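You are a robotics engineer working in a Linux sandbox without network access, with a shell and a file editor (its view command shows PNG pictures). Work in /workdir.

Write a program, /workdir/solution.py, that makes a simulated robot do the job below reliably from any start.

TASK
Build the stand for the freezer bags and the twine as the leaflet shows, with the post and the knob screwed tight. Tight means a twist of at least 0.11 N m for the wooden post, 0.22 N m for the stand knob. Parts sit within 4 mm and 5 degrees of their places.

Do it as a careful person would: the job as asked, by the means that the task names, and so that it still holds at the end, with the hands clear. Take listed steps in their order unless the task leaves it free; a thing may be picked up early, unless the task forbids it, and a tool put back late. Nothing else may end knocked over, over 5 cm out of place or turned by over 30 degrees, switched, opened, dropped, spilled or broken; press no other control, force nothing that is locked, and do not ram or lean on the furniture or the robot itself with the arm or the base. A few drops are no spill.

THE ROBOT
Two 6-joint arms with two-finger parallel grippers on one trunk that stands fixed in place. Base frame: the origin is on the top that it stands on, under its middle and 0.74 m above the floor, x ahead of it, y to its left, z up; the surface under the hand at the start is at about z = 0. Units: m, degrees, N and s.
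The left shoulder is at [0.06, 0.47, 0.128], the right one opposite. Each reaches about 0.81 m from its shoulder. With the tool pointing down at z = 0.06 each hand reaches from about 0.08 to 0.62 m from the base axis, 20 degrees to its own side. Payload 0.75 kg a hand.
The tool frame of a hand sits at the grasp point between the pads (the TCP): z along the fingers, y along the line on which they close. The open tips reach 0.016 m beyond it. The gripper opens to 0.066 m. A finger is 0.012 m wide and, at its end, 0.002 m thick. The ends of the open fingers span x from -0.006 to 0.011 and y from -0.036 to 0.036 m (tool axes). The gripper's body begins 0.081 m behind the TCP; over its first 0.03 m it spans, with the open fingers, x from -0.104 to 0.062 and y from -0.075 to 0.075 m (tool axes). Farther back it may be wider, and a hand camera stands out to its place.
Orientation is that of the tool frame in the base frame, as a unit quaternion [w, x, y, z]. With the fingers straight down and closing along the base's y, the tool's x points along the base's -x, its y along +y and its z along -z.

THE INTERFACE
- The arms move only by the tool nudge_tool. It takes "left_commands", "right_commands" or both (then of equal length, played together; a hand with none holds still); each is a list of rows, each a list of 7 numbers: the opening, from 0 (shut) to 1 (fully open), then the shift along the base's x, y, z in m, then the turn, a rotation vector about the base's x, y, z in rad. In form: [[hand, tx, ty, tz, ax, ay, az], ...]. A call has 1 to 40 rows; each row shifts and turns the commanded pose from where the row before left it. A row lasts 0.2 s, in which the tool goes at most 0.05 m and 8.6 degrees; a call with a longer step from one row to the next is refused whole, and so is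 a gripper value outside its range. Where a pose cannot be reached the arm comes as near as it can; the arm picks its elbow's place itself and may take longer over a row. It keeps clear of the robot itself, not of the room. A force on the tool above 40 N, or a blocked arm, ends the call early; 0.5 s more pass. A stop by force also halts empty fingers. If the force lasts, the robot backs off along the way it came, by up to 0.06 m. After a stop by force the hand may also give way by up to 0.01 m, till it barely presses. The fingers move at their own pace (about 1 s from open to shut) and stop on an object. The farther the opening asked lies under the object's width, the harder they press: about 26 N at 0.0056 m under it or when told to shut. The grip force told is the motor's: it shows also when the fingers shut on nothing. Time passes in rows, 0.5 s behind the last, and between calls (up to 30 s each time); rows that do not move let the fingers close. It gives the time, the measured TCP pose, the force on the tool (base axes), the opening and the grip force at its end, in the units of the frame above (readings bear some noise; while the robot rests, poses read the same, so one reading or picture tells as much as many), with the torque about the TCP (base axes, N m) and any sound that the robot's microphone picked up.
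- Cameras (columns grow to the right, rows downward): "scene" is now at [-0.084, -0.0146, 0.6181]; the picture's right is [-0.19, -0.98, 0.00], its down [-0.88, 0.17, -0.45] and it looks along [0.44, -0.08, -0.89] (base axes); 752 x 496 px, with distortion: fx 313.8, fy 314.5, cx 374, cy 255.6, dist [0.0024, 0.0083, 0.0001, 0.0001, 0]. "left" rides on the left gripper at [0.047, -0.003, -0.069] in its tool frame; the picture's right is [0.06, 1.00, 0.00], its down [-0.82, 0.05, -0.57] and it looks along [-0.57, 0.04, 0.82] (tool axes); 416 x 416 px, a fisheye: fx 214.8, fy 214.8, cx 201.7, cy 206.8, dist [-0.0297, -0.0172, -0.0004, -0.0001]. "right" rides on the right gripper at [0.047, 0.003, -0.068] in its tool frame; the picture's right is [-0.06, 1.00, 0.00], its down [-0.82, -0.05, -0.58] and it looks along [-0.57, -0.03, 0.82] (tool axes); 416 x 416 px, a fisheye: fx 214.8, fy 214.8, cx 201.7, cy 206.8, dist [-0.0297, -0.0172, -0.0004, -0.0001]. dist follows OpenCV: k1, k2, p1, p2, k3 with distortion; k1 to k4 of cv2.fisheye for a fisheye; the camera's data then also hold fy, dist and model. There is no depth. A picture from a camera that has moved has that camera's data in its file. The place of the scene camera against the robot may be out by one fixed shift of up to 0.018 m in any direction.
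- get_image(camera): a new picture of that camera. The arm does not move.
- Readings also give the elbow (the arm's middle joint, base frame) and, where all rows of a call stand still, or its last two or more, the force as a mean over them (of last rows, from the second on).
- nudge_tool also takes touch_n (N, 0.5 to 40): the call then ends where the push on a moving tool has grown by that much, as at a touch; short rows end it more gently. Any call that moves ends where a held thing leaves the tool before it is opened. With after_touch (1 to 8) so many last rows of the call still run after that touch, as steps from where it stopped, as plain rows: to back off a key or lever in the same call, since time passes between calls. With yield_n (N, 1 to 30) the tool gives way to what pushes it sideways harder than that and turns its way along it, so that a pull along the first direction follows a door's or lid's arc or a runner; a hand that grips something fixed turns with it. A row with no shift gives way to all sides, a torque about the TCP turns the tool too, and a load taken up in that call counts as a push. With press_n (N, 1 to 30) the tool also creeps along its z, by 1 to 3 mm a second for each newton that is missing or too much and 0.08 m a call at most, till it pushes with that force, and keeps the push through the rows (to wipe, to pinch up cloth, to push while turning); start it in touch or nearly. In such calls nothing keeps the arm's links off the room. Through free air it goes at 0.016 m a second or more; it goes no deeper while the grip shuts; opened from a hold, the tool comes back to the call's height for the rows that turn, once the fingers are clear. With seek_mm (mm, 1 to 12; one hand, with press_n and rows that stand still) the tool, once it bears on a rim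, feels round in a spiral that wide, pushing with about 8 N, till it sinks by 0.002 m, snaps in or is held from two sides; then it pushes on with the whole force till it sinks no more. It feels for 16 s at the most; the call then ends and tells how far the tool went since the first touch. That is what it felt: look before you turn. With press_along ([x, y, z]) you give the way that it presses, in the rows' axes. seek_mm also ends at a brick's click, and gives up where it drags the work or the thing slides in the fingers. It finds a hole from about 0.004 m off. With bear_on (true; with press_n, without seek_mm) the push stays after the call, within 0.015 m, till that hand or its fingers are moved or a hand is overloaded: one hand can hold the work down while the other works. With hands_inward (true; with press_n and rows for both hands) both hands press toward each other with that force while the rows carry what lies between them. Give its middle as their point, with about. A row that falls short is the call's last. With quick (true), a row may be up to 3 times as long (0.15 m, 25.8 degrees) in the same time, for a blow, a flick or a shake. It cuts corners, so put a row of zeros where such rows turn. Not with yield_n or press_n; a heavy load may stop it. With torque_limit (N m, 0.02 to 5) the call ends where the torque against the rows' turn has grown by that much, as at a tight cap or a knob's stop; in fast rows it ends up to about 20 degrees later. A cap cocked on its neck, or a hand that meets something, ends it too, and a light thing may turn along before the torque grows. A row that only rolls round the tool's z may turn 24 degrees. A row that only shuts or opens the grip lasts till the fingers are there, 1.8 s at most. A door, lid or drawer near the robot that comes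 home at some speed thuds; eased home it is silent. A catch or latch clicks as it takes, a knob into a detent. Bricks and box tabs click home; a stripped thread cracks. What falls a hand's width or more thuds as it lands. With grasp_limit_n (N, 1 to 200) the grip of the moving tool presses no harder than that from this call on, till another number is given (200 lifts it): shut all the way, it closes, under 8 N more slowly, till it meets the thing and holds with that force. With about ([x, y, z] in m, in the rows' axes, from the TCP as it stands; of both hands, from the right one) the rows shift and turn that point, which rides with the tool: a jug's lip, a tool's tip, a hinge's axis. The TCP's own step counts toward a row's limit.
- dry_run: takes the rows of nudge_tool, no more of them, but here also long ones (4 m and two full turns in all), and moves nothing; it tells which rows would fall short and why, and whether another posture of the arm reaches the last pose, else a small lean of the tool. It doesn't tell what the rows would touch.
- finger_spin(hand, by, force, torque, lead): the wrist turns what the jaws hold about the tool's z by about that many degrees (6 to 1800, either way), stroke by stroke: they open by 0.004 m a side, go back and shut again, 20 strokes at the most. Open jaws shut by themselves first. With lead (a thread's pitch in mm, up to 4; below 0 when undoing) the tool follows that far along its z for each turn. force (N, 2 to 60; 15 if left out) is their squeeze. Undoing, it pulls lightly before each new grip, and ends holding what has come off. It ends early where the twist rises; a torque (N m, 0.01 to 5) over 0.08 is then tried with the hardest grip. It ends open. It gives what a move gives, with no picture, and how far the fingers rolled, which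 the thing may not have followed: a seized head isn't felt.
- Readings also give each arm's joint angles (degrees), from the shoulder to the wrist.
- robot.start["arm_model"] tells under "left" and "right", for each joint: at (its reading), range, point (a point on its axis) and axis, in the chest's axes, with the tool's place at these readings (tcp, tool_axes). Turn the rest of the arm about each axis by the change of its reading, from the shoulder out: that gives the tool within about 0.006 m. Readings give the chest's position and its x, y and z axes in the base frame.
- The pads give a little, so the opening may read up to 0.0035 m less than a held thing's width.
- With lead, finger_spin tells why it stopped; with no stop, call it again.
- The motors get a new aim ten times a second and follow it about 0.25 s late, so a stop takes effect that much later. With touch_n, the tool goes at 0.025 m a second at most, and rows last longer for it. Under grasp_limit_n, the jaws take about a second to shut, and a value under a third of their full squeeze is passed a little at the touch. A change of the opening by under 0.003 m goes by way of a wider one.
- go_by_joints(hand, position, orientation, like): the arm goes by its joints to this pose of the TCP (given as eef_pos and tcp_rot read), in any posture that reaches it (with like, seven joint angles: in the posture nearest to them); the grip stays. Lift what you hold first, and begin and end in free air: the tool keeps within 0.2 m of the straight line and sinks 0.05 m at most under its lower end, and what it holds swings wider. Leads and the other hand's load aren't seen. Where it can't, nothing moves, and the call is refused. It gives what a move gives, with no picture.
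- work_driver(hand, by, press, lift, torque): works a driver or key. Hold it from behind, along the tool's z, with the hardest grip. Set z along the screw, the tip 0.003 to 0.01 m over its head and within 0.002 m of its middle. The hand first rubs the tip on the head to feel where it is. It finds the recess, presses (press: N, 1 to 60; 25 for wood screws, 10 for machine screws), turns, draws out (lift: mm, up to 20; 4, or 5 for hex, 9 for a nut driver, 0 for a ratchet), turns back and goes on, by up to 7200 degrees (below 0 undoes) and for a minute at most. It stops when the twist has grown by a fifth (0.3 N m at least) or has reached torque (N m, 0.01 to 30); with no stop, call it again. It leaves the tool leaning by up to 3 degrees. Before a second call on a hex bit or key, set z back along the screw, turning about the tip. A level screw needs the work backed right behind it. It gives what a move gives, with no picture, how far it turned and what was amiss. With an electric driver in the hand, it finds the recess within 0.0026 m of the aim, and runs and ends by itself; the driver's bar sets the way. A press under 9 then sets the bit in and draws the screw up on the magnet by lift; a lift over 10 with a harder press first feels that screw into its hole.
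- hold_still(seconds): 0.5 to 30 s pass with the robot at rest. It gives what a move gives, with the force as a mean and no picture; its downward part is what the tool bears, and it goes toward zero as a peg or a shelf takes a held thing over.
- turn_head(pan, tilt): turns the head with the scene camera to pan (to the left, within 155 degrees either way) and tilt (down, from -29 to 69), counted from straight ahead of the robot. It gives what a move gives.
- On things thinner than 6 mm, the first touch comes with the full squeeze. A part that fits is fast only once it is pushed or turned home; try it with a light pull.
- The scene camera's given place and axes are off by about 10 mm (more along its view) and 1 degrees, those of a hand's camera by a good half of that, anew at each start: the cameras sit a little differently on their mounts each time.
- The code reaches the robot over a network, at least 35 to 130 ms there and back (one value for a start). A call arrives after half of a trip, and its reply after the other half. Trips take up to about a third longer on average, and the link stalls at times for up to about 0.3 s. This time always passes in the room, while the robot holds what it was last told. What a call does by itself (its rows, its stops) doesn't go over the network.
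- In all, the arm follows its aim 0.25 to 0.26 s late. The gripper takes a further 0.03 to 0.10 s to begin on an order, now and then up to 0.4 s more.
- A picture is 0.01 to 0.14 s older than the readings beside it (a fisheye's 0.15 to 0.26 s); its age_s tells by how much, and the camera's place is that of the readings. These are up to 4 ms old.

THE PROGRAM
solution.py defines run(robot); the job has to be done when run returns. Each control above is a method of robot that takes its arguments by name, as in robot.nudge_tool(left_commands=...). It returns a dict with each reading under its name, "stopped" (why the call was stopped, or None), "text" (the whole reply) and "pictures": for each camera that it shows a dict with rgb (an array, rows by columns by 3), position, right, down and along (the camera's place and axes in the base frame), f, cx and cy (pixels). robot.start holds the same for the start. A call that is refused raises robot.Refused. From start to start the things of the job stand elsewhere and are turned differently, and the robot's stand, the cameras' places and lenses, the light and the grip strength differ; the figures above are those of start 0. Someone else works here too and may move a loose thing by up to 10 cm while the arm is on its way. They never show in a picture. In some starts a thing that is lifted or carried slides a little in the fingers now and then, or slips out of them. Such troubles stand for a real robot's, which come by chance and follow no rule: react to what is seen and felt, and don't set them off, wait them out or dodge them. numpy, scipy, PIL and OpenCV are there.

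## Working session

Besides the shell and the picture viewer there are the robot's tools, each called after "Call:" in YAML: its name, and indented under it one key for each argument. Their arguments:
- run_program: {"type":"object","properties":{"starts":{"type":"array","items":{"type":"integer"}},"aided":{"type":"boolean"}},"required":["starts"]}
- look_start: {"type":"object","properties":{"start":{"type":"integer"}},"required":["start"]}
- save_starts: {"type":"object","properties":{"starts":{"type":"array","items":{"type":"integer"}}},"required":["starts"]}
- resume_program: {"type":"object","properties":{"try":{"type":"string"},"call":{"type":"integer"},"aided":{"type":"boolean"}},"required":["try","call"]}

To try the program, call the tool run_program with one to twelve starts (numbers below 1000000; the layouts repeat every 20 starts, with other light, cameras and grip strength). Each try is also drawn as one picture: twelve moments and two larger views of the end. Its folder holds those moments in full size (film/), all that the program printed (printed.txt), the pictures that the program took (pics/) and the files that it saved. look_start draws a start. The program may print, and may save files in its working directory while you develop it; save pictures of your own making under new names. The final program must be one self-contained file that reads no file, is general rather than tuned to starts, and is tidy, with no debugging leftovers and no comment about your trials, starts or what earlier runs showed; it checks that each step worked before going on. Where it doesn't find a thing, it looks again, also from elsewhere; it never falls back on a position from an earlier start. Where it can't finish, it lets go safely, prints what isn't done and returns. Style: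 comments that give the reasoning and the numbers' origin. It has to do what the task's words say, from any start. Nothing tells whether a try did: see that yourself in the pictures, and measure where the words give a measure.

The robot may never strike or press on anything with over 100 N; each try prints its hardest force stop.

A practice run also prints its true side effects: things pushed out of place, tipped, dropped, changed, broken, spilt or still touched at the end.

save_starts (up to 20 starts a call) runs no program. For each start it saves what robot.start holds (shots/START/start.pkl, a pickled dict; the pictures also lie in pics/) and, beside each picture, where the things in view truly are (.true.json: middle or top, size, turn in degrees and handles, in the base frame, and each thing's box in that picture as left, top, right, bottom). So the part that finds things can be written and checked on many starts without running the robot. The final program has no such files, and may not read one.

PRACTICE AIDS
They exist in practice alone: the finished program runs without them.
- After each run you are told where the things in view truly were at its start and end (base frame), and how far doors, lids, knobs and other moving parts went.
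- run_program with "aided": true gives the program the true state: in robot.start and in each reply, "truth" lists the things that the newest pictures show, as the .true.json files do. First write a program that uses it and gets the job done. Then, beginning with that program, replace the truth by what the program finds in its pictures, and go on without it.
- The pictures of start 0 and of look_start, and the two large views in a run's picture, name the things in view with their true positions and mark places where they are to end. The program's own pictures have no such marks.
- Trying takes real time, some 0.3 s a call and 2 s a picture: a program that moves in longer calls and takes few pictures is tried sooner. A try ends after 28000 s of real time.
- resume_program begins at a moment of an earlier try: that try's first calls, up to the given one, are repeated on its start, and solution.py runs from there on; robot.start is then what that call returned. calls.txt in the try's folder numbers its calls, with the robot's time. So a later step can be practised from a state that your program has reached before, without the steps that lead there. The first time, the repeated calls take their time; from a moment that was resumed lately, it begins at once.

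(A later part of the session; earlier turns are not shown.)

```bash
cd /workdir && cat src/70_skills*
```

```text
# ---------------------------------------------------------------- one hand's work

# The wrist rolls this far to either side in a stroke; further on its motor nears the forearm.
STROKE = 145 * DEG
PITCH = 0.00125  # of the studs' M8 thread


def pointedness(view, T):
    """How much better a point explains the upper end of a rod at T than a blunt end does.

    The mirror's streaks all run along the rod, so only changes along its length count. They are
    taken in lanes, which end one after the other at a point; two lanes beside the rod take out
    the edges behind it. Held upright, a point gets about 0 and a foot -0.2 to -0.4."""
    axis, tip = T[:3, 2], apply(T, Z * ROD.height)
    lanes = np.outer([-6.3, -4, -3.2, -0.7, 0.7, 3.2, 4, 6.3], unit(np.cross(axis, view.eye - tip)))
    ends = np.arange(-6, 6, 0.5)[:, None, None] - [[7, 7, 5, 0, 0, 5, 7, 7], [1, 1, 0.5, 0, 0, 0.5, 1, 1]]
    before, after = (sample(view.soft(1), view.project(tip + (lanes + (ends + step)[..., None] * axis) / 1000))
                     for step in (-1, 1))
    changes = np.sqrt(np.minimum(norm(after - before) / 0.15, 1))
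    pointed, blunt = np.max(changes @ [-1, 1, 1, 1, 1, 1, 1, -1], 0) / 6
    return pointed - blunt


class Worker:
    """Takes, seats and screws parts with one arm, checking each move with that hand's camera."""

    def __init__(self, arm, world, bearings):
        self.arm, self.world, self.bearings = arm, world, bearings
        self.planner = Planner(arm, world)
        # Out of the scene camera's way and of the other arm's, and above all parts.
        self.home = pose([0.28, np.sign(SHOULDERS[arm.side][1]) * 0.42, 0.28], DOWN)
        self.random = np.random.default_rng(0)
        self.way_out = None  # while the hand is down among things: the height at which it is free

    def rise(self, height):
        """Straight up. A load is steered by its foot, which would jam in the rack otherwise."""
        arm = self.arm
        tool, point = shifted(arm.tool, Z * height), arm.grip[:3, 3] if arm.load else 0 * Z
        if not any(arm.glide(tool, point) for _ in range(3)):
            raise Trouble(f"the {arm.side} hand is caught")

    def leave(self):
        height, self.way_out = self.way_out, None
        if height is not None and height > self.arm.tool[2, 3]:
            self.rise(height - self.arm.tool[2, 3])

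    def travel(self, tool):
        self.leave()
        self.arm.trim = np.eye(4)
        # If there is no way from here, the next attempt begins a little higher.
        self.way_out = min(self.arm.tool[2, 3] + 0.04, 0.33)
        route, self.way_out = self.planner.route(tool), None
        for q in route:
            self.arm.swing_to(q)

    def wake(self):
        """Takes the hand home, over all parts since none is known yet, and finds its camera's place on it."""
        arm = self.arm
        arm.anchor()
        # The shoulder alone raises it, which works at any reach.
        lift = max((self.home - arm.tool)[2, 3], 0) / norm(arm.tool[:3, 3] - SHOULDERS[arm.side])
        arm.swing_to(arm.angles - [0, lift, 0, 0, 0, 0])
        self.withdraw()
        arm.jaws(FULL_OPENING)
        # Of two pictures, the one that shows the fingers more clearly counts.
        views = View(arm.link.robot.start["pictures"][arm.side]), arm.link.picture(arm.side)
        arm.mount = max((find_mount(view, arm.side, arm.width) for view in views), key=first)[1]

    def withdraw(self):
        if norm(gap(self.arm.tool, self.home, self.home[:3, 3]) * [1, 1, 1, 0.2, 0.2, 0.2]) > 0.03:
            self.travel(self.home)
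            self.arm.anchor()

    def look_out(self, inward):
        """A view from high over the table, with the arm turned inward by an angle."""
        shoulder = SHOULDERS[self.arm.side]
        bearing = -np.sign(shoulder[1]) * inward
        self.arm.jaws(FULL_OPENING)
        self.travel(pose(shoulder * FLAT + rot(Z * bearing) @ [0.34, 0, 0.27], aimed(bearing, -0.2, 0)))
        view = self.arm.look()
        self.withdraw()
        return view

    def calibrate(self):
        """Looks at the base with the wrist rolled three ways, which tells the joints' errors apart."""
        arm, centre = self.arm, self.world.stand.foot
        outward = unit((centre - SHOULDERS[arm.side]) * FLAT)
        for height, roll in ((0.18, -90), (0.18, 90), (0.18, 0), (0.11, 0)):
            back, up = grid(np.arange(0, 0.2, 0.02), np.arange(0, 0.1, 0.02)).T
            tools = pose(centre - np.outer(back, outward) + np.outer(height + up, Z),
                         aimed(arm.bearing(centre), 0, roll * DEG))
            # Not calibrated yet, the hand may be 3 cm from where it is read.
            cramped = self.planner.room(arm.motors(tools), arm.width).min(-1) < 0.04
            self.travel(tools[np.argmin(self.planner.costs(tools, 0.02, arm.width) + 20 * (back + up) + 9 * cramped)])
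            self.sight(arm.look(), needed=True)

    def sight(self, view, needed=False):
        """Finds the stand in a view of this hand's camera, and tells whether it did."""
        arm = self.arm
        load = [Thing(arm.load.shape, arm.tool @ arm.grip)] if arm.load else []
        found = self.bearings.sight(arm, view, self.world.things(self.world.stand) + load)
        if needed and not found:
            raise Trouble("the base is not where it was")
        return found

    def spot(self, view, part, shifts, tilt=DEG):
        """Finds a part close to where it is thought to be, and tells whether it did."""
        turns = [tilt, tilt, 0 if part.upright(part.pose) else 3 * DEG]
        fit = search(view, part.shape, part.pose, doubt(shifts, turns), self.world.things(part),
                     apply(part.pose, part.middle))
        if fit.support > 0.5:
            part.pose = fit.pose
        return fit.support > 0.5

    def holds(self, width):
        # The pads give, so the opening reads up to 3.5 mm less than the width.
        return width - 0.0045 < self.arm.width < width + 0.002

    def see_load(self, view):
        """Finds how the part sits in the fingers. Flat pads only let it slide and turn between them."""
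        arm, part = self.arm, self.arm.load
        if not self.holds(part.shape.width):
            raise Trouble(f"the {part.name} has slipped")
        fits = []
        for T, slide in ((arm.tool @ arm.taken, 0.001), (arm.tool @ arm.grip, 0.008)):
            shape, covariance = part.shape, doubt([slide, 0.0005, slide], [0.01, 15 * slide, 0.01], arm.tool[:3, :3])
            if shape is ROD:
                shape, covariance = ROD_POINT, doubt([0.0007, 0.0007, slide], 0, T[:3, :3])
            fits.append(search(view, shape, T, covariance, pivot=arm.tool[:3, 3]))
        slid = fits[1].support > fits[0].support + 0.15
        fit = fits[int(slid)]
        if fit.support < 0.4:
            raise Trouble(f"the {part.name} does not show in the fingers")
        arm.grip = inv(arm.tool) @ fit.pose
        if slid:
            arm.taken = arm.grip

    def see_point(self, view):
        """Makes sure that a rod which had fallen is held point up; its ends show much better now than they did."""
        arm = self.arm
        if arm.load.fallen and pointedness(view, arm.tool @ arm.grip) < -0.16:
            arm.grip = arm.taken = arm.load.either_end(arm.grip)[1]
            raise Trouble("the rod is held point down")

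    def see_foot(self, view):
        """Finds how a rod leans in the fingers, from what its foot hides of the socket under it."""
        arm = self.arm
        disc = grid(*[np.arange(-0.014, 0.0141, 0.0008)] * 2, [BASE_TOP - SOCKET_FLOOR])
        socket, disc = norm(disc[:, :2]) < 0.008, apply(self.world.goal(arm.load), disc)
        pixels = view.project(disc)
        if not np.all(view.shows(pixels[socket]) & in_sight(view.eye, disc[socket], [self.world.stand])):
            return
        blue = sample(view.rgb, pixels)[:, 2]
        # Brass and bore have about 20 % of the marble's blue, the rod 60 %.
        bare = np.clip((0.4 - blue[socket] / np.percentile(blue[~socket], 70)) / 0.15, -1, 1)
        tilts = grid(np.arange(-1.5, 1.6, 0.15), np.arange(-8, 8.1, 0.15), [0]) * DEG
        grips = pose(axes=Rotation.from_rotvec(tilts).as_matrix()) @ arm.grip
        # In each rod's own frame: how near each ray comes to the axis, above the foot.
        points, eye = apply(inv(arm.tool @ grips), disc[socket]), apply(inv(arm.tool @ grips), [view.eye])
        rays = points - eye
        nearest = -np.sum(eye * rays * FLAT, -1) / norm(rays * FLAT) ** 2
        passes = norm((eye + rays * np.minimum(nearest, -eye[..., 2] / rays[..., 2])[..., None]) * FLAT)
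        merit = np.mean(bare * np.clip((passes - ROD.radius) / 0.0005, -1, 1), 1)
        arm.grip = grips[np.argmax(merit - norm(tilts / DEG * [0.03, 0.01, 0]))]

    def reach(self, tool, part):
        """Lowers the open hand round a part. If the fingertips touch down a little early, they back off."""
        arm = self.arm
        arm.settle(tool, within=0.003)
        if not arm.glide(tool):
            if (arm.tool - tool)[2, 3] > 0.004:
                raise Trouble(f"the fingers met something at the {part.name}")
            self.rise(0.002)

    def locate(self, part):
        """Finds a part from above. For one in the rack, the rack's sharp edges are the surer guide."""
        view, tray = self.arm.look(), self.world.post_tray
        if not self.world.in_rack(part):
            return self.spot(view, part, [0.008, 0.008, 0.002])
        fit = search(view, tray.shape, tray.pose, doubt([0.008, 0.008, 0.002], np.array([0.5, 0.5, 2]) * DEG),
                     self.world.things(tray))
        if fit.support < 0.5:
            return False
        tray.pose = fit.pose
        part.pose = shifted(part.pose, self.world.racked(part)[:3, 3] - part.foot)
        return self.spot(view, part, [0.0015, 0.0015, 0.001], 1.2 * DEG)

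    def prise(self, ways):
        """Frees a jammed load by tipping it over the edge of its foot, to the first of the ways with room.

        A straight pull would lift the light tray; this way the foot pins it down. The side of the
        load is over the rim at 15 degrees, and lags the hand by 6 more."""
        arm, shape, T = self.arm, self.arm.load.shape, self.arm.tool @ self.arm.grip
        for way in ways:
            tools = np.array([turned(arm.tool, np.cross(Z, way) * angle * DEG, T[:3, 3] + way * shape.radius)
                              for angle in range(0, 30, 2)])
            upper = apply(tools[-1] @ arm.grip, along_axis(0.6, 0.8, 1) * shape.height)
            if self.world.crowding(upper).min() > shape.radius and self.planner.costs(tools, 0.04, arm.width).max() < 20:
                # Aimed 10 mm lower, the hand presses with about 12 N.
                sunk = shifted(tools, -along_axis(*np.minimum(0.004 * np.arange(len(tools)), 0.01)))
                return arm.play([forward(arm.side, q + np.mean(arm.slack(q), 0)) for q in arm.motors(sunk)])

    def take(self, part, tool):
        """Picks a part up. It looks from above and again before closing, in case it was moved."""
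        arm, grasp, lift = self.arm, inv(part.pose) @ tool, rise_out(part)
        arm.jaws(FULL_OPENING)
        self.travel(shifted(tool, Z * rise_over(part, part.pose, tool)))
        if not self.locate(part):
            raise part.lost()
        self.way_out = arm.tool[2, 3]
        arm.jaws(part.opening)
        self.reach(shifted(part.pose @ grasp, Z * 0.008), part)
        if not self.spot(arm.look(), part, [0.0015, 0.0015, 0.001], 0.5 * DEG):
            raise part.lost()
        self.reach(part.pose @ grasp, part)
        arm.settle(part.pose @ grasp)
        arm.grip = arm.taken = squeezed(part, inv(arm.tool) @ part.pose)
        ways, arm.load = self.world.unjamming(part), part
        part.forget()
        part.left_pointing = 0 * Z
        arm.jaws(0)
        if not self.holds(part.shape.width):
            raise Trouble(f"the fingers missed the {part.name}")
        self.prise(ways)
        self.way_out = arm.tool[2, 3] + lift
        self.leave()

    def let_go(self):
        arm, part = self.arm, self.arm.load
        part.pose, arm.load = arm.tool @ arm.grip, None
        part.left_pointing = part.pose[:3, 2]
        self.way_out = arm.tool[2, 3] + rise_over(part, part.pose, arm.tool)
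        arm.jaws(part.opening)
        self.leave()

    def set_down(self):
        """Puts the load on the table, going down till that bears it."""
        arm, part = self.arm, self.arm.load
        (cost,), (tool,) = self.planner.parking(part, inv(arm.grip)[None])
        if cost == np.inf:
            raise Trouble(f"there is no place to set the {part.name} down")
        self.travel(shifted(tool, Z * 0.04))
        arm.glide(shifted(tool, -Z * 0.004), arm.grip[:3, 3])
        self.let_go()

    def aim(self):
        """The tool pose nearest to the present one that has the load at its goal."""
        arm, part = self.arm, self.arm.load
        goal = self.world.goal(part)
        turn = heading((inv(goal) @ arm.tool @ arm.grip)[:3, 0])
        return goal @ spin(Z, turn if part.upright(goal) else np.round(turn / np.pi) * np.pi) @ inv(arm.grip)

    def showing(self, view, tool, thing):
        """How much of a thing's outline would show from a tool pose, past the load and the fingers in view."""
        arm = self.arm
        view.pose = tool @ arm.mount
        points = apply(thing.pose, thing.shape.outline(apply(inv(thing.pose), view.eye))[:, 0])
        screens = self.world.things(thing) + ([Thing(arm.load.shape, tool @ arm.grip)] if arm.load else [])
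        return np.sum(in_sight(view.eye, points[view.shows(view.project(points))], screens))

    def approach(self):
        """Brings the load near its seat, to where the stand shows well and a slide on the way does no harm."""
        arm, part = self.arm, self.arm.load
        view = arm.look()
        self.see_load(view)
        (cost,), (tool,) = self.planner.seating(part, inv(arm.grip)[None])
        if cost == np.inf:
            self.set_down()
            raise Trouble(f"the {part.name} has to be gripped another way")
        asides, balls = grid(*[np.linspace(-0.09, 0.09, 5)] * 2, [0, 0.025]), part.shape.balls()
        tools = shifted(tool, asides + Z * (part.seat.entry + HOVER))
        room = self.world.distance(apply(shifted(tools, -0.025 * Z) @ arm.grip, balls[:, :3])) - balls[:, 3]
        costs = self.planner.costs(tools, 0.01, arm.width) + 30 * norm(asides) + 20 * (room.min(1) < 0.005)
        for k in np.flatnonzero(costs < np.inf):
            costs[k] += 600 / (self.showing(view, tools[k], self.world.stand) + 1)
        self.travel(tools[costs.argmin()])
        view = arm.look()
        self.see_load(view)
        self.sight(view, needed=True)

    def line_up(self):
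        """Holds the load over its seat, and looks again until that changes nothing."""
        arm, part = self.arm, self.arm.load
        for _ in range(5):
            tool, foot = shifted(self.aim(), Z * (part.seat.entry + HOVER)), arm.grip[:3, 3]
            arm.glide(shifted(arm.tool, Z * max(gap(arm.tool, tool, apply(arm.tool, foot))[2], 0)))
            arm.settle(tool, foot, 0.002)
            arm.glide(tool, foot)
            view = arm.look()
            self.see_load(view)
            self.sight(view)
            if part.shape is ROD:
                self.see_point(view)
                self.see_foot(view)
            if norm(gap(tool, self.aim(), apply(tool, foot))[:2]) < 0.0015:
                break

    def lower(self, height, aside=0 * X):
        """Takes the load down to a height over its goal and, unless it bears on something, centres it."""
        arm = self.arm
        tool, foot = shifted(self.aim(), aside + Z * height), arm.grip[:3, 3]
        if arm.glide(tool, foot) and height > 0:
            arm.settle(tool, foot, 0.0006)

    def height_left(self):
        """How high the load is over its goal. It may have stayed behind and slid in the fingers."""
        arm, view = self.arm, self.arm.look()
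        self.see_load(view)
        self.sight(view)
        return (arm.tool @ arm.grip - self.world.goal(arm.load))[2, 3]

    def seat(self):
        """Puts the load onto its stud, socket or rod, as far down as it goes by itself."""
        arm, part = self.arm, self.arm.load
        entry, loose = part.seat.entry, part.seat.play > 0.001
        self.approach()
        # Should it bear on the rim, it is tried again a little to each side.
        for count, aside in enumerate(np.vstack([0 * X, 0 * X, X, -X, Y, -Y]) * 0.0015):
            self.line_up()
            self.way_out = arm.tool[2, 3]
            self.lower(entry + 0.003, aside)
            # A threaded part goes down till it bears; let go of sooner, it would tip. One with
            # play on its rod stops short, to be centred anew after the long way down, and is let
            # go of just over the base: bearing on that, the soft arm would push it aside.
            self.lower(0.01 if loose else -0.003 if part.seat.thread else 0)
            if self.height_left() < (0.02 if loose else min(entry / 2, 0.006) + 0.0002 * count):
                if loose:
                    self.lower(0.005)
                part.on_stand = True
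                return self.let_go()
            self.leave()
        raise Trouble(f"the {part.name} does not go down")

    def lookout(self, view, part, asides=np.zeros((1, 3))):
        """Tool poses, the asides apart, from which a part shows well, and the stand if it is on that."""
        arm, middle = self.arm, apply(part.pose, part.middle)
        draws = self.random.uniform([-0.7, -0.2, -2, 0, 0.09], [0.7, 0.8, 2, 0.05, 0.19], (100, 5))
        tools = np.array([shifted(pose(middle, aimed(arm.bearing(middle) + turn, lean, roll)) @ pose([-x, 0, -z]), asides)
                          for turn, lean, roll, x, z in draws])
        costs = self.planner.costs(tools, 0.01, arm.width).mean(1) + 20 * draws[:, 4]
        costs[self.planner.room(arm.motors(tools), arm.width).min((1, 2)) < 0.025] = np.inf
        for k in np.flatnonzero(costs < np.inf):
            for thing in [part, self.world.stand][:1 + part.on_stand]:
                costs[k] += 600 / (min(self.showing(view, tool, thing) for tool in tools[k]) + 1)
        if costs.min() == np.inf:
            raise Trouble(f"the {arm.side} hand can't get a look at the {part.name}")
        return tools[costs.argmin()]

    def examine(self, part):
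        """Finds from three places how a part rests that may have fallen: it can lean on things, either end up."""
        arm, views = self.arm, []
        arm.jaws(FULL_OPENING)
        for tool in self.lookout(arm.look(), part, arc(0 * Z, 0.03, 3)[:, 0]):
            self.travel(tool)
            views.append(arm.look())
        guesses = [part.pose]
        if part.shape is KNOB:
            # From afar it looks the same on any side.
            turns = [0 * X, *arc(0 * Z, 90 * DEG, 4, half=90 * DEG)[:, 0]]
            guesses = [pose(apply(part.pose, part.middle), rot(turn)) @ pose(-part.middle) for turn in turns]
        # The scene camera places it to about 12 mm, but less well along its length.
        shifts, screens = 0.012 + 0.12 * part.middle, self.world.things(part)
        fits = max((triangulate(2 * views, part.shape, T, doubt(shifts, 10 * DEG, T[:3, :3]), screens)[3:]
                    for guess in guesses for T in part.either_end(guess)),
                   key=lambda fits: sum(2 * fit.count - fit.visible for fit in fits))
        if np.mean([fit.support for fit in fits]) < 0.55:
            raise part.lost()
        part.pose, part.fallen = self.world.surfaced(part, fits[-1].pose, views[-1].eye), True
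        if part.shape is ROD:
            # One that stands has not turned over, and one that the hand has laid down is as it was left.
            known = Z if part.upright(part.pose) else part.left_pointing
            part.pose = max(part.either_end(part.pose),
                            key=lambda T: T[:3, 2] @ known + np.mean([pointedness(view, T) for view in views]))
        part.on_stand = self.world.over_seat(part)

    def measure(self, view, part):
        """How far a part on the stand is from its seat, in the base's frame; None if the view doesn't tell."""
        part.pose = self.world.goal(part)
        if norm(part.foot - view.eye) > 0.35 or not self.sight(view):
            return None
        part.pose = self.world.goal(part)
        if not self.spot(view, part, [part.seat.play, part.seat.play, 0.002], 0.3 * DEG):
            return None
        return apply(inv(self.world.stand.pose @ part.seat.pose) @ part.pose, part.middle) - part.middle

    def inspect(self, part):
        """The same, from where the hand is or else from up to three other places; infinite if it isn't there."""
        for others in (3, 2, 1, 0):
            view = self.arm.look()
            if (offset := self.measure(view, part)) is not None:
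                return offset
            if others:
                self.travel(self.lookout(view, part)[0])
        self.sight(view, needed=True)
        return np.full(3, np.inf)

    def screw_pose(self, part, T):
        """The tool upright on a part's axis, at the start of a stroke."""
        hold = apply(T, Z * max(part.holds[0], FINGERTIP + 0.006))
        return pose(hold, aimed(self.arm.bearing(hold), 0, -STROKE))

    def draw_base(self, shift):
        """Slides the base along the table by its stud. At 1.4 kg it is too heavy to lift."""
        arm, stand = self.arm, self.world.stand
        goal = stand.foot + shift
        # The fingertips stay 4 mm over the marble.
        tools = pose(stand.foot + Z * (BASE_TOP + 0.008), [aimed(arm.bearing(goal), lean, 0) for lean in (0, 0.2, 0.4)])
        tools = tools @ pose(-Z * (FINGERTIP - 0.004))
        grasp = inv(stand.pose) @ tools[self.planner.costs(tools, 0.04, 0.03).argmin()]
        arm.jaws(0.03)
        self.travel(shifted(stand.pose @ grasp, Z * 0.04))
        self.sight(arm.look(), needed=True)
        self.way_out = arm.tool[2, 3]
        arm.glide(stand.pose @ grasp)
        arm.settle(stand.pose @ grasp)
        arm.jaws(0)
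        if not self.holds(0.008):
            raise Trouble("the fingers missed the base's stud")
        offset = stand.foot - arm.tool[:3, 3]
        # The soft arm has to be led by some 30 mm before the base follows.
        for _ in range(int((norm(shift) + 0.05) / 0.008)):
            left = (goal - offset - arm.tool[:3, 3]) * FLAT
            if left @ unit(shift) < 0.004:
                break
            arm.play([shifted(arm.command, share * unit(left)) for share in (0.004, 0.008)])
        arm.relax()
        stand.pose = shifted(stand.pose, (arm.tool[:3, 3] + offset - stand.foot) * FLAT)
        arm.jaws(0.03)
        self.way_out += 0.03
        self.leave()
        self.sight(arm.look(), needed=True)

    def screw(self, part):
        """Screws a part down, stroke by stroke, till it is tight.

        The stand tips under a few newtons at this height, so the hand is centred by eye for
        each stroke, and lifts off the part while it rolls back."""
        arm, goal, twists = self.arm, self.world.goal(part), []
        tool = self.screw_pose(part, goal)
        arm.jaws(part.opening)
        self.travel(shifted(tool, Z * rise_over(part, goal, tool)))
        self.way_out = arm.tool[2, 3]
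        for _ in range(int(part.seat.thread / PITCH * np.pi / STROKE) + 4):
            if self.measure(arm.look(), part) is None:
                raise Trouble(f"the {part.name} does not show on the stand")
            tool = self.screw_pose(part, part.pose)
            self.reach(tool, part)
            arm.settle(tool, within=0.0005)
            arm.relax()
            arm.jaws(0)
            if not self.holds(part.shape.width):
                raise Trouble(f"the fingers missed the {part.name}")
            tight = self.turn(part.seat, twists)
            arm.jaws(part.opening)
            if tight:
                return self.leave()
            self.rise(0.012)
            arm.roll_to(-STROKE)
        raise Trouble(f"the {part.name} does not get tight")

    def turn(self, seat, twists):
        """One stroke; True if the part is tight. twists gathers the readings since it has come home.

        From there the twist rises over 20 degrees to a firm stop. The post, too, is taken to that
        stop, or else the knob would turn it on and carry the yoke round. So the wrist goes on till
        it reads 0.5 N m, or has turned twice that far with the pads slipping. Its friction adds
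        about a quarter and 0.03 N m to a reading."""
        arm = self.arm
        angle = joints(arm.side, arm.command)[5]
        while angle < STROKE - DEG:
            free = 2 * np.pi * (seat.thread / PITCH - 0.8)  # the last turn goes in steps
            step = min(4 * DEG if twists else max(free, 12 * DEG), STROKE - angle)
            angle += step
            arm.roll_to(angle, 12 * DEG)
            seat.thread = max(seat.thread - PITCH * step / (2 * np.pi), 0)
            if arm.twist > 0.1:
                twists.append(arm.twist)
                if max(twists) > (0.5 if len(twists) < 12 else 1.25 * seat.torque + 0.03):
                    return True
        return False
```

```bash
cd /workdir && cat src/80_job*
```

```text
# ---------------------------------------------------------------- the job

ATTEMPTS = 8  # at each step; a knob that has fallen on its head alone takes three


class Job:
    """Builds the stand, step by step as the leaflet shows."""

    def __init__(self, robot):
        self.link, self.world = Link(robot), World()
        self.head, self.arms = Head(self.link), [Arm(self.link, side) for side in SHOULDERS]
        self.bearings = Bearings(self.world.stand, [*self.arms, self.head])
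        self.workers = [Worker(arm, self.world, self.bearings) for arm in self.arms]

    def views(self):
        """Further views of the table: with the head turned, and then with each hand."""
        for pan in (-55, 55, -115, 115):
            yield self.head.look(pan, self.arms)
        for inward in (55, 15, 95):
            for worker in self.workers:
                yield worker.look_out(inward * DEG)

    def find_stand(self, view):
        world, stand = self.world, self.world.stand
        if stand.pose is not None and self.bearings.sight(self.head, view, world.things(stand)):
            return
        score, T = Finder(view, stand, world).find()
        if score < POSSIBLE:
            raise Trouble("the base is nowhere to be seen")
        stand.pose = T
        self.bearings.sight(self.head, view, world.things(stand), [0.03])

    def survey(self, wanted=None):
        """Looks over the table with both hands out of the way, and further if the wanted part is in doubt."""
        world, held = self.world, [arm.load for arm in self.arms]
        for worker in self.workers:
            worker.withdraw()
        view = self.head.look(0, self.arms)
        self.find_stand(view)
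        for item in world.items[1:]:
            if item.on_stand:
                item.pose = world.goal(item)
            elif item not in held:
                best, views = Finder(view, item, world).find(), self.views()
                while item is wanted and best[0] < SURE and (other := next(views, None)):
                    best = max(best, Finder(other, item, world).find(), key=first)
                if best[0] >= (POSSIBLE if item.pose is None else SURE):
                    item.pose = best[1]
                    item.on_stand = world.over_seat(item)
        if wanted and wanted.pose is None and wanted not in held:
            raise Trouble(f"the {wanted.name} is nowhere to be seen")

    def prepare(self):
        """Finds the base, and on it the errors of all cameras. What was seen with those errors is forgotten."""
        try:
            self.survey()
            for worker in self.workers:
                worker.calibrate()
                worker.withdraw()
        finally:
            for item in self.world.things(self.world.stand):
                item.pose = None

    def draw_near(self):
        """Slides the base to where the hands reach it well, if that gains 13 mm or more and there is room."""
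        world, stand = self.world, self.world.stand
        self.survey()
        shifts = grid(*[np.linspace(-0.15, 0.15, 51)] * 2, [0])
        strains = strain(shifted(stand.pose, shifts))
        order = np.argsort(strains + 0.15 * norm(shifts))
        marble = apply(stand.pose, grid(np.linspace(-1, 1, 13) * MARBLE.length / 2,
                                        np.linspace(-1, 1, 7) * MARBLE.width / 2, [0.008]))
        for shift in shifts[order[strains[order] < strain(stand.pose, 0.013)]]:
            way = marble + np.linspace(0, 1, 9)[:, None, None] * shift
            room = np.array([thing.distance(way).min(1) for thing in [TRUNK, *world.things(stand)]])
            if np.all(room >= np.minimum(room[:, :1], 0.018)):
                return self.nearest(stand).draw_base(shift)

    def choose_sides(self):
        """The base is the same end for end, so the roll and the spool each get the handier rod."""
        world, costs = self.world, []
        for _ in range(2):
            world.roll.seat, world.spool.seat = world.spool.seat, world.roll.seat
            costs.append(sum(min(self.plan(part)[0], 100) for part in (world.roll, world.spool)
                             if part.pose is not None))
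        if costs[0] < costs[1]:
            world.roll.seat, world.spool.seat = world.spool.seat, world.roll.seat

    def plan(self, part, onward=Planner.seating):
        """The grasp that suits both a part's place and where it goes next: cost, worker, part's pose, tool pose."""
        poses, choices = [part.pose], []
        if part.shape in (ROLL, SPOOL):
            # They are the same end for end.
            poses = [T for T in part.either_end(part.pose) if T[2, 2] > -0.5]
        for T in poses:
            holds, own = grasps(part, T)
            for worker in self.workers:
                cost, tools = worker.planner.handle(part, T, holds, rise_out(part))
                if (able := cost < np.inf).any():
                    cost[able] += own[able] + onward(worker.planner, part, holds[able])[0]
                choices.append((cost.min(), worker, T, tools[cost.argmin()]))
        return min(choices, key=first)

    def fetch(self, part):
        """Takes a part in a grasp that can seat it, or else in one that can turn it over. Gives the worker."""
        if part.misses or part.pose[2, 2] < 0.9:
            self.alone(self.nearest(part)).examine(part)
        if part is self.world.roll and not part.on_stand:
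            self.choose_sides()
        for onward in (Planner.seating, Planner.parking):
            cost, worker, part.pose, tool = self.plan(part, onward)
            if cost < np.inf:
                self.alone(worker).take(part, tool)
                return worker
        part.forget()
        raise Trouble(f"no hand can get hold of the {part.name}")

    def nearest(self, item):
        return min(self.workers, key=lambda worker: norm(item.foot - SHOULDERS[worker.arm.side]))

    def alone(self, worker):
        """Gets the other arm out of a worker's way."""
        for other in self.workers:
            if other is not worker:
                other.withdraw()
        return worker

    def fit(self, part):
        """Puts a part in its place. One that seemed amiss gets a second look before it is taken off again."""

        def sits(worker):
            # 4 mm are allowed, and a view is good to about 1 mm across and 2 mm in height.
            return norm((worker.inspect(part) - Z * part.seat.thread) * [1, 1, 0.5]) < 0.0032

        self.survey(part)
        if part.on_stand and sits(self.nearest(part)):
            return
        worker = next((worker for worker in self.workers if worker.arm.load is part), None) or self.fetch(part)
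        worker.seat()
        if not sits(worker):
            raise Trouble(f"the {part.name} does not sit right")

    def tighten(self, part):
        worker = self.alone(self.nearest(part))
        worker.screw(part)
        if norm(worker.inspect(part)) > 0.0035:
            raise Trouble(f"the {part.name} is not right down")

    def add(self, part):
        self.fit(part)
        if part.seat.torque:
            self.tighten(part)
        self.world.attach(part)

    def attempt(self, step, *arguments):
        """Does a step, and starts it over after a trouble. Every second time, a held part is set down first."""
        for count in range(1, ATTEMPTS + 1):
            try:
                self.recover(empty_handed=count % 2 == 1)
                return step(*arguments)
            except Trouble as trouble:
                if count == ATTEMPTS:
                    raise
                print("Trying again, since", trouble)

    def recover(self, empty_handed):
        """Brings both hands up into free air, shut on nothing but a part that they carry."""
        for worker in self.workers:
            arm = worker.arm
            if arm.load and not worker.holds(arm.load.shape.width):
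                arm.load = None
            if not arm.load and arm.opening == 0:
                arm.jaws(min(arm.width + 0.014, FULL_OPENING))
            worker.leave()
            if arm.load and empty_handed:
                worker.set_down()

    def build(self):
        for worker in self.workers:
            self.attempt(worker.wake)
        self.attempt(self.prepare)
        self.attempt(self.draw_near)
        for part in self.world.parts:
            self.attempt(self.add, part)

    def stand_back(self):
        for worker in self.workers:
            worker.withdraw()


def run(robot):
    job = Job(robot)
    for stage in (job.build, lambda: job.attempt(job.stand_back)):
        try:
            stage()
        except Trouble as trouble:
            print("Given up, since", trouble)
    missing = [part.name for part in job.world.parts if part in job.world.items]
    print("Not fitted: " + ", ".join(missing) if missing else "The stand is built.")
```

```bash
cd /workdir && cat src/50_robot* src/60_plan*
```

```text
# ---------------------------------------------------------------- the robot


class Link:
    """The robot's controls, and its newest readings."""

    def __init__(self, robot):
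        self.robot, self.reading = robot, robot.start

    def call(self, control, **arguments):
        try:
            reply = getattr(self.robot, control)(**arguments)
        except self.robot.Refused as refusal:
            raise Trouble(f"the robot refused {control}: {refusal}") from refusal
        if "left_eef_pos" in reply:
            self.reading = reply
        return reply

    def picture(self, camera):
        # A picture is up to 0.26 s old, so the camera has to have been at rest for that long.
        self.call("hold_still", seconds=0.5)
        return View(self.call("get_image", camera=camera)["pictures"][camera])


class Arm:
    """One arm. Its poses are true ones: the readings, corrected by what its camera has shown."""

    # The motors' readings are off by an angle at each joint (most at the wrist) and a shift.
    SPREAD = np.r_[np.array([1, 0.5, 0.3, 3, 1.8, 1.8]) * DEG, 0.006, 0.004, 0.003]

    def __init__(self, link, side):
        self.link, self.side = link, side
        self.mount = MOUNTS[side]
        self.error = np.zeros(9)
        self.trim = np.eye(4)  # what the last sight of the base showed beyond that error
        self.command = self.read
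        self.opening = min(self.width, FULL_OPENING)
        # The part in the hand, and its pose in the tool frame: as last seen, and as it was taken.
        self.load = self.grip = self.taken = None

    @property
    def read(self):
        quaternion = np.roll(self.link.reading[self.side + "_tcp_rot"], -1)
        return pose(self.link.reading[self.side + "_eef_pos"], Rotation.from_quat(quaternion).as_matrix())

    @property
    def angles(self):
        return joints(self.side, self.read)

    @property
    def width(self):
        return self.link.reading[self.side + "_grip_width"]

    @property
    def twist(self):
        """The torque with which the tool turns what it holds clockwise."""
        return -np.dot(self.link.reading[self.side + "_wrist_torque"], self.read[:3, 2])

    @property
    def tool(self):
        return self.frames(self.angles)[-1] @ self.trim

    def frames(self, q):
        return shifted(np.array(chain(self.side, q + self.error[:6])), self.error[6:])

    def motors(self, tool):
        """The joint readings at which the tool truly has this pose."""
        return joints(self.side, shifted(tool @ inv(self.trim), -self.error[6:])) - self.error[:6]

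    def bearing(self, point):
        return heading(point - SHOULDERS[self.side])

    def balls(self, q, width, loaded=True, links=(2,)):
        """Spheres that cover the hand, its load and the forearm (link 2) at joint readings q."""
        frames, finger = self.frames(q), FINGER_BALLS + [0, width / 2, 0, 0]
        sets = [(frames[5], np.vstack([finger, finger * [1, -1, 1, 1], HAND_BALLS]))]
        sets += [(frames[index], LINK_BALLS) for index in links]
        if loaded and self.load:
            sets.append((frames[5] @ self.grip, self.load.shape.balls()))
        return (np.concatenate([apply(T, rows[:, :3]) for T, rows in sets], -2),
                np.concatenate([rows[:, 3] for _, rows in sets]))

    def sensitivity(self, pivot):
        """How the camera's pose, as a step about the pivot, changes with the error."""
        frames = self.frames(self.angles)
        axes, points = np.einsum("nij,nj->ni", frames[:, :3, :3], JOINT_AXES), frames[:, :3, 3]
        return np.block([[np.cross(axes, pivot - points).T, np.eye(3)], [axes.T, np.zeros((3, 3))]])

    def look(self):
        view = self.link.picture(self.side)
        view.pose = self.tool @ self.mount
        Fingers(self.width).hide(view, self.tool)
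        return view

    def play(self, commands):
        """Runs commanded poses as rows."""
        for start in range(0, len(commands), 40):
            rows, last = [], self.command
            for command in commands[start:start + 40]:
                rows.append([self.opening / FULL_OPENING, *gap(last, command, last[:3, 3]).tolist()])
                last = command
            reply = self.link.call("nudge_tool", **{self.side + "_commands": rows})
            stopped = reply["stopped"] or "".join(key for key in reply if "out of reach" in key)
            self.command = last
            if stopped:
                self.anchor()
                raise Trouble(f"the {self.side} arm stopped: {stopped}")

    def anchor(self):
        """Sets the command outright. Rows only change it, and after a stop it is known but roughly."""
        self.command = shifted(self.read, Z * 0.006)  # the tool hangs about that far under it
        self.link.call("go_by_joints", hand=self.side, position=self.command[:3, 3].tolist(),
                       orientation=list(self.link.reading[self.side + "_tcp_rot"]))

    def slack(self, q):
        """How far each joint's command has to lead for it to turn backward, and forward.

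        As measured in slow moves: shoulder and elbow are lifted against a friction that grows
        with the hand's overhang, and come down almost by themselves."""
        places = self.frames(q)[:, :3, 3]
        overhangs = norm((places[4:].mean(0) - places[1:3]) * FLAT)
        return (-np.r_[0.1, [3.6, 2.9] * overhangs, 0.1, 0.15, 0.1] * DEG,
                np.r_[0.1, -0.7 * overhangs, 0.1, 0.15, 0.1] * DEG)

    def drive(self, q, pace):
        """Takes all joints' commands evenly to q, by at most pace (m) and 7.5 degrees a row."""
        ends = joints(self.side, self.command), q
        way = forward(self.side, np.linspace(*ends, 11))
        steps = np.array([gap(a, b, a[:3, 3]) for a, b in zip(way, way[1:])])
        count = int(10 * max(norm(steps[:, :3]).max() / pace, norm(steps[:, 3:]).max() / (7.5 * DEG))) + 1
        self.play(forward(self.side, np.linspace(*ends, count + 1)[1:]))

    def swing_to(self, q):
        """A long move through free air, to the joint readings q."""
        self.drive(q + np.where(q < self.angles, *self.slack(q)), 0.025)

    def creep(self, step, pivot):
        """A short move (see moved). A joint that has to turn about gets its whole lead at once."""
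        q, goal = self.angles, self.motors(moved(self.tool, step, pivot))
        lead, (backward, onward) = joints(self.side, self.command) - q, self.slack(q)
        self.drive(goal + np.where(goal < q, np.minimum(lead, backward), np.maximum(lead, onward)), 0.007)

    def relax(self):
        """Takes off whatever the tool pushes with."""
        self.drive(self.angles + np.mean(self.slack(self.angles), 0), 0.007)

    def settle(self, tool, point=(0, 0, 0), within=0.001):
        """Edges sideways till a point of the tool frame is right over or under where it has to go."""
        tool = shifted(tool, Z * (apply(self.tool, point) - apply(tool, point)))
        for _ in range(8):
            pivot = apply(self.tool, point)
            step = gap(self.tool, tool, pivot)
            if norm(step[:2]) < within and norm(step[3:]) < 0.4 * DEG + 4 * within:
                break
            self.creep(0.8 * step, pivot)

    def glide(self, tool, point=(0, 0, 0)):
        """Goes straight up or down to a pose, steering a point of the tool frame.

        Friction shows as up to 5 N on the way down, so 8 N mean that something bears the tool.
        Then, or if the tool does not follow, the push is taken off and the result is False."""
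        way = np.sign(apply(tool, point)[2] - apply(self.tool, point)[2])
        gone = behind = borne = 0
        while behind < 0.015 and borne < 8:
            pivot = apply(self.tool, point)
            step = gap(self.tool, tool, pivot)
            left = way * step[2]
            if left < 0.001:
                return True
            # Short strides at the start, and at the end of a way down.
            stride = min(np.clip(gone / 2 if way > 0 else min(gone, left / 2), 0.003, 0.012), max(left, 0.002))
            self.creep(np.r_[0.7 * step[:2], way * stride, 0.7 * step[3:]], pivot)
            went = way * (apply(self.tool, point)[2] - pivot[2])
            gone, behind = gone + went, 0 if went > 0.5 * stride else behind + min(stride - went, stride)
            borne = self.link.reading[self.side + "_force"][2] if way < 0 else 0
        self.relax()
        return False

    def roll_to(self, angle, pace=20 * DEG):
        """Rolls the wrist alone, to a reading of its joint."""
        change = angle - joints(self.side, self.command)[5]
        self.play(self.command @ spin(Z, np.linspace(0, change, int(abs(change) / pace) + 2)[1:]))

    def jaws(self, opening):
        if abs(opening - self.opening) > 0.001:
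            self.opening = float(opening)
            self.play([self.command] * 3)


class Head:
    """The scene camera. Its error is a shift, and a turn about its own axes."""

    SPREAD = np.r_[[0.013] * 3, [1 * DEG] * 3]

    def __init__(self, link):
        self.link = link
        self.error = np.zeros(6)
        self.read = self.mount = self.trim = np.eye(4)
        self.first_views = {}

    @property
    def tool(self):
        return shifted(self.read @ pose(axes=rot(self.error[3:])), self.error[:3])

    def sensitivity(self, pivot):
        axes = self.read[:3, :3]
        return np.block([[np.eye(3), np.cross(axes.T, pivot - self.read[:3, 3]).T], [np.zeros((3, 3)), axes]])

    def look(self, pan, arms):
        # Tilted by 66 degrees it shows the table from the leaflet to behind the shoulders.
        if norm(np.subtract(self.link.reading["head pan, tilt"], [pan, 66])) > 1:
            self.link.call("turn_head", pan=pan, tilt=66)
        view = self.link.picture("scene")
        self.read = view.pose
        view.pose, view.earlier = self.tool, self.first_views.setdefault(pan, view)
        view.cover(TRUNK.rows)
        for arm in arms:
            view.cover(np.column_stack(arm.balls(arm.angles, arm.width, links=(1, 2))))
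        return view


class Bearings:
    """A Kalman filter over the stand's place and the errors of all three cameras.

    The base is large, sharp-edged and level, so each sight of it says where a camera truly is."""

    def __init__(self, stand, cameras):
        self.stand = stand
        self.covariance = np.diag(np.concatenate([np.zeros(3)] + [c.SPREAD for c in cameras]) ** 2)
        ends = 3 + np.cumsum([len(c.SPREAD) for c in cameras])
        self.slots = {c: slice(end - len(c.SPREAD), end) for c, end in zip(cameras, ends)}

    def sight(self, camera, view, screens, drifts=(0.0003, 0.015)):
        """Takes in a view of the stand and corrects the view's pose. False if it isn't there.

        The stand is loose; it is allowed the first of the drifts (m) that explains the view."""
        trim, camera.trim = camera.trim, np.eye(4)
        view.pose = camera.tool @ camera.mount
        pivot = self.stand.foot.copy()
        H = np.zeros((6, len(self.covariance)))
        H[[0, 1, 5], [0, 1, 2]] = 1
        H[:, self.slots[camera]] = -camera.sensitivity(pivot)
        # What the error model leaves over: 0.7 mm and 0.25 degrees at the tool.
        lever = np.eye(6)
        lever[:3, 3:] = np.cross(np.eye(3), pivot - camera.tool[:3, 3]).T
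        jitter = lever @ doubt(0.0007, 0.25 * DEG) @ lever.T
        for drift in drifts:
            covariance = self.covariance.copy()
            covariance[:3, :3] += np.diag([drift, drift, 2 * drift / MARBLE.length]) ** 2
            expected = H @ covariance @ H.T + jitter
            fit = search(view, self.stand.shape, self.stand.pose, expected, screens)
            noise = inv(fit.information + 1e-3 * fit.prior)
            measured, weight = noise @ (fit.information + fit.prior) @ fit.step, inv(expected + noise)
            # A corner of the stand confirms its place; to move it takes more. 28 is the chi-square
            # that six degrees of freedom pass once in 10000.
            if (fit.count > max(0.65 * fit.visible, 22) and measured @ weight @ measured < 28 if drift < 0.001
                    else fit.count > 35 and fit.support > 0.6):
                break
        else:
            camera.trim = trim
            view.pose = camera.tool @ camera.mount
            return False
        gain = covariance @ H.T @ weight
        change, self.covariance = gain @ measured, covariance - gain @ H @ covariance
        self.stand.pose = moved(self.stand.pose, H[:, :3] @ change[:3], pivot)
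        for other, slot in self.slots.items():
            other.error += change[slot]
        camera.trim = inv(camera.tool) @ self.stand.pose @ inv(fit.pose) @ view.pose @ inv(camera.mount)
        view.pose = camera.tool @ camera.mount
        return True


# ---------------------------------------------------------------- keeping clear

# A part waits this far over the stud, socket or rod that it is to go onto.
HOVER = 0.016
# The robot stops its arms about this far from its own body.
BERTH = 0.022
# About how far the hand goes when a joint turns by one radian.
LEVERS = np.array([0.5, 0.5, 0.4, 0.2, 0.25, 0.1])


def grasps(part, T):
    """Tool poses in a part's frame that close across it as it rests at T, and a cost for each.

    Drawn back, the fingertips stay off what the part rests on. A fallen part is held near its
    middle, lest it swing in the fingers, and from whatever side is free."""
    if T[2, 2] < 0.9:
        holds, backs = part.shape.height * np.array([0.5, 0.65, 0.35, 0.8]), [0, 0.005, 0.009, 0.012]
        leans = np.arange(-180, 180, 15) * DEG
    elif part.tall:
        holds, backs, leans = part.holds, [0], [0, 0.3, 0.55, 0.8, 1.05]
    else:
        holds, backs, leans = part.holds, [0.009, 0.012], [0, 0.3, 0.55, 0.8, 1.05, -0.3, -0.55, -0.8]
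    choices = grid(range(len(holds)), range(len(backs)), leans)
    poses = [pose(Z * holds[int(hold)], aimed(0, lean, 0)) @ pose(-Z * backs[int(back)])
             for hold, back, lean in choices]
    return np.array(poses), choices[:, 0] + 3 * choices[:, 1]


def squeezed(part, grip):
    """A part's pose in the tool frame once the pads have pushed it into their middle and square to them."""
    across = unit(Y - grip[1, 2] * grip[:3, 2]) if isinstance(part.shape, Round) else grip[:3, 1] * np.sign(grip[1, 1])
    grip = turned(grip, swing(across, Y), 0 * Z)
    return shifted(grip, -Y * grip[1, 3])


def rise_over(part, T, tools):
    """How far the open hand has to go up from a grasp till its tips are well over the part."""
    balls = part.shape.balls()
    return np.max(apply(T, balls[:, :3])[:, 2] + balls[:, 3]) + FINGERTIP + 0.014 - tools[..., 2, 3]


def rise_out(part):
    """How far a part is lifted from where it stood: off the stand, out of the rack, or over a tray's rim."""
    return part.seat.entry + HOVER if part.on_stand else 0.06 if part.shape in (POST, ROD) else 0.04


def strain(base, spare=0.0):
    """By how much the base, at each of these poses, is too far off for easy work.

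    Upright on the knob, a hand reaches 0.51 m from its shoulder, and one of the two has to.
    Leaned only so far that its camera still shows the socket, it brings a rod 0.63 m."""
    places = apply(base, np.outer([0, -SOCKET_X, SOCKET_X], X))
    reaches = norm((places[..., None, :] - list(SHOULDERS.values())) * FLAT) - spare
    return 5 * np.maximum(reaches[..., 0, :].min(-1) - 0.495, 0) + np.maximum(reaches.max((-1, -2)) - 0.615, 0)


class Planner:
    """Finds poses and paths for one arm that keep clear of the things on the table."""

    def __init__(self, arm, world):
        self.arm, self.world = arm, world

    def room(self, q, width, loaded=True, target=None):
        """The clearance of each of the arm's spheres at joint readings q; the target is one more thing in the way."""
        centres, radii = self.arm.balls(q, width, loaded)
        distance = np.minimum(self.world.distance(centres), TRUNK.distance(centres) - BERTH)
        return np.minimum(distance, target.distance(centres) if target else 1) - radii

    def costs(self, tools, rises, opening, target=None):
        """How awkward it is to come straight down to each tool pose; infinite where it can't be done."""
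        heights = np.broadcast_to(rises, tools.shape[:-2])[..., None] * np.linspace(0, 1, 5)
        q = self.arm.motors(shifted(tools[..., None, :, :], heights[..., None] * Z))
        ease = np.minimum(q - JOINT_LOW, JOINT_HIGH - q).min((-1, -2))
        able = (ease > 0) & (np.abs(np.diff(q, axis=-2)).max((-1, -2)) < 30 * DEG) & (tools[..., 2, 2] < 0.1)
        q = q[able][:, ::2]
        room = self.room(q, opening, False, target).min(-2)
        # Each close pass counts, and so do nearness to a joint's limit and a twisted wrist. The
        # steep terms keep a margin, since a part never sits in the fingers quite as planned.
        least, ease = room.min(-1), ease[able]
        cost = (np.exp(-room / 0.005).sum(-1) + 2 * np.exp(-ease / (8 * DEG)) + np.abs(q[:, 0, [3, 5]]) @ [0.5, 0.1]
                + 8 * np.exp(-least / 0.0015) + 12 * np.exp(-ease / (2 * DEG)))
        result = np.full(able.shape, np.inf)
        result[able] = np.where(least > -0.001, cost, np.inf)
        return result

    def handle(self, part, T, holds, lift, watched=None):
        """For each grasp, the least cost of the hand at the part in pose T, and its tool pose.

        The camera should have a clear view of the watched point."""
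        tools = T @ part.twins @ holds[:, None]
        cost = self.costs(tools, np.maximum(lift, rise_over(part, T, tools)), part.opening, Thing(part.shape, T))
        if watched is not None:
            rays = np.linspace((tools @ self.arm.mount)[..., :3, 3] + Z * lift, watched, 12)[:-2]
            cost += 4 * np.clip(1 - self.world.distance(rays).min(0) / 0.015, 0, 1.5)
        best = np.arange(len(holds)), cost.argmin(1)
        return cost[best], tools[best]

    def seating(self, part, holds):
        """The same for the part on the stand.

        Fingers straight along a part guide it best; leaned, the hand reaches further and higher.
        Leaned backward, or too far for a rod, its camera would not see the foot."""
        goal, entry, rod = self.world.goal(part), part.seat.entry, part.shape is ROD
        cost, tools = self.handle(part, goal, holds, entry + HOVER, apply(goal, Z * entry) if rod else None)
        leans = np.arctan2(-holds[:, 2, 0], -holds[:, 2, 2])
        blind = (leans < (-0.2 if part.tall else -1.4)) | (leans > (1.25 if rod else 1.7))
        return np.where(blind, np.inf, cost + 5 * leans**2), tools

    def parking(self, part, holds):
        """The same for the part on a free patch of the table: on its foot if that can be, but a rod on its side."""
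        places = grid(np.arange(0.05, 0.46, 0.02), np.arange(-0.5, 0.51, 0.02), [0.01])
        off_reach = np.abs(norm((places - SHOULDERS[self.arm.side]) * FLAT) - 0.33)
        place = places[np.argmax(np.minimum(self.world.crowding(places, part), 0.12) - 0.5 * off_reach)] * FLAT
        standing, lying = part.rests[0], spin(Z, np.arange(0, 360, 60) * DEG)[:, None] @ np.reshape(part.rests[1:], (-1, 4, 4))
        rests = shifted(np.array([standing, *lying.reshape(-1, 4, 4)]), place)
        costs, tools = map(np.array, zip(*[self.handle(part, T, holds, 0.04) for T in rests]))
        costs[0] += 30 if part.shape is ROD else -30
        best = costs.argmin(0), np.arange(len(holds))
        return costs[best], tools[best]

    def route(self, tool):
        """Joint readings that lead to a tool pose by straight pieces in joint space.

        The shortest path through random postures is tested, and what is blocked struck out,
        till one is clear. The clearance asked for tapers off toward ends that have less."""
        ends, width = np.array([self.arm.angles, self.arm.motors(tool)]), self.arm.width
        at_ends = self.room(ends, width).min(-1)

        def clear(a, b, clearance):
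            q = np.linspace(a, b, int(np.abs(b - a) @ LEVERS / 0.012) + 2)
            needed = np.min(at_ends - 0.003 + 0.1 * norm((q[:, None] - ends) * LEVERS), 1)
            return np.all(self.room(q, width).min(-1) > np.minimum(needed, clearance))

        random = np.random.default_rng(0)
        # On its way the hand strays by up to 12 mm, and things are known to about 10 mm.
        for clearance, count in ((0.035, 150), (0.02, 400), (0.01, 400)):
            nodes = ends[0] + np.clip(random.uniform(-0.3, 1.3, (count, 1)), 0, 1) * (ends[1] - ends[0])
            # Mostly raised at the shoulder, with the wrist keeping the hand's lean.
            change = random.uniform([-0.5, -1, -0.6, 0, -0.3, -0.5], [0.5, 0.1, 0.8, 0, 0.3, 0.5], (count, 6))
            change[:, 4] -= change[:, 1] + change[:, 2]
            nodes = np.clip(nodes + random.uniform(0.1, 1, (count, 1)) * change, JOINT_LOW, JOINT_HIGH)
            nodes = np.vstack([ends, nodes[self.room(nodes, width).min(-1) > clearance]])
            lengths = norm((nodes[:, None] - nodes) * LEVERS) + 0.03
            for _ in range(300):
                onward = dijkstra(lengths, indices=1, return_predecessors=True)[1]
                path = [0]
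                while onward[path[-1]] >= 0:
                    path.append(onward[path[-1]])
                blocked = [(a, b) for a, b in zip(path, path[1:]) if not clear(nodes[a], nodes[b], clearance)]
                if not blocked:
                    break
                for a, b in blocked:
                    lengths[a, b] = lengths[b, a] = 0
            if path[-1] == 1 and not blocked:
                return nodes[path[1:]]
        raise Trouble(f"no clear way for the {self.arm.side} arm")
```

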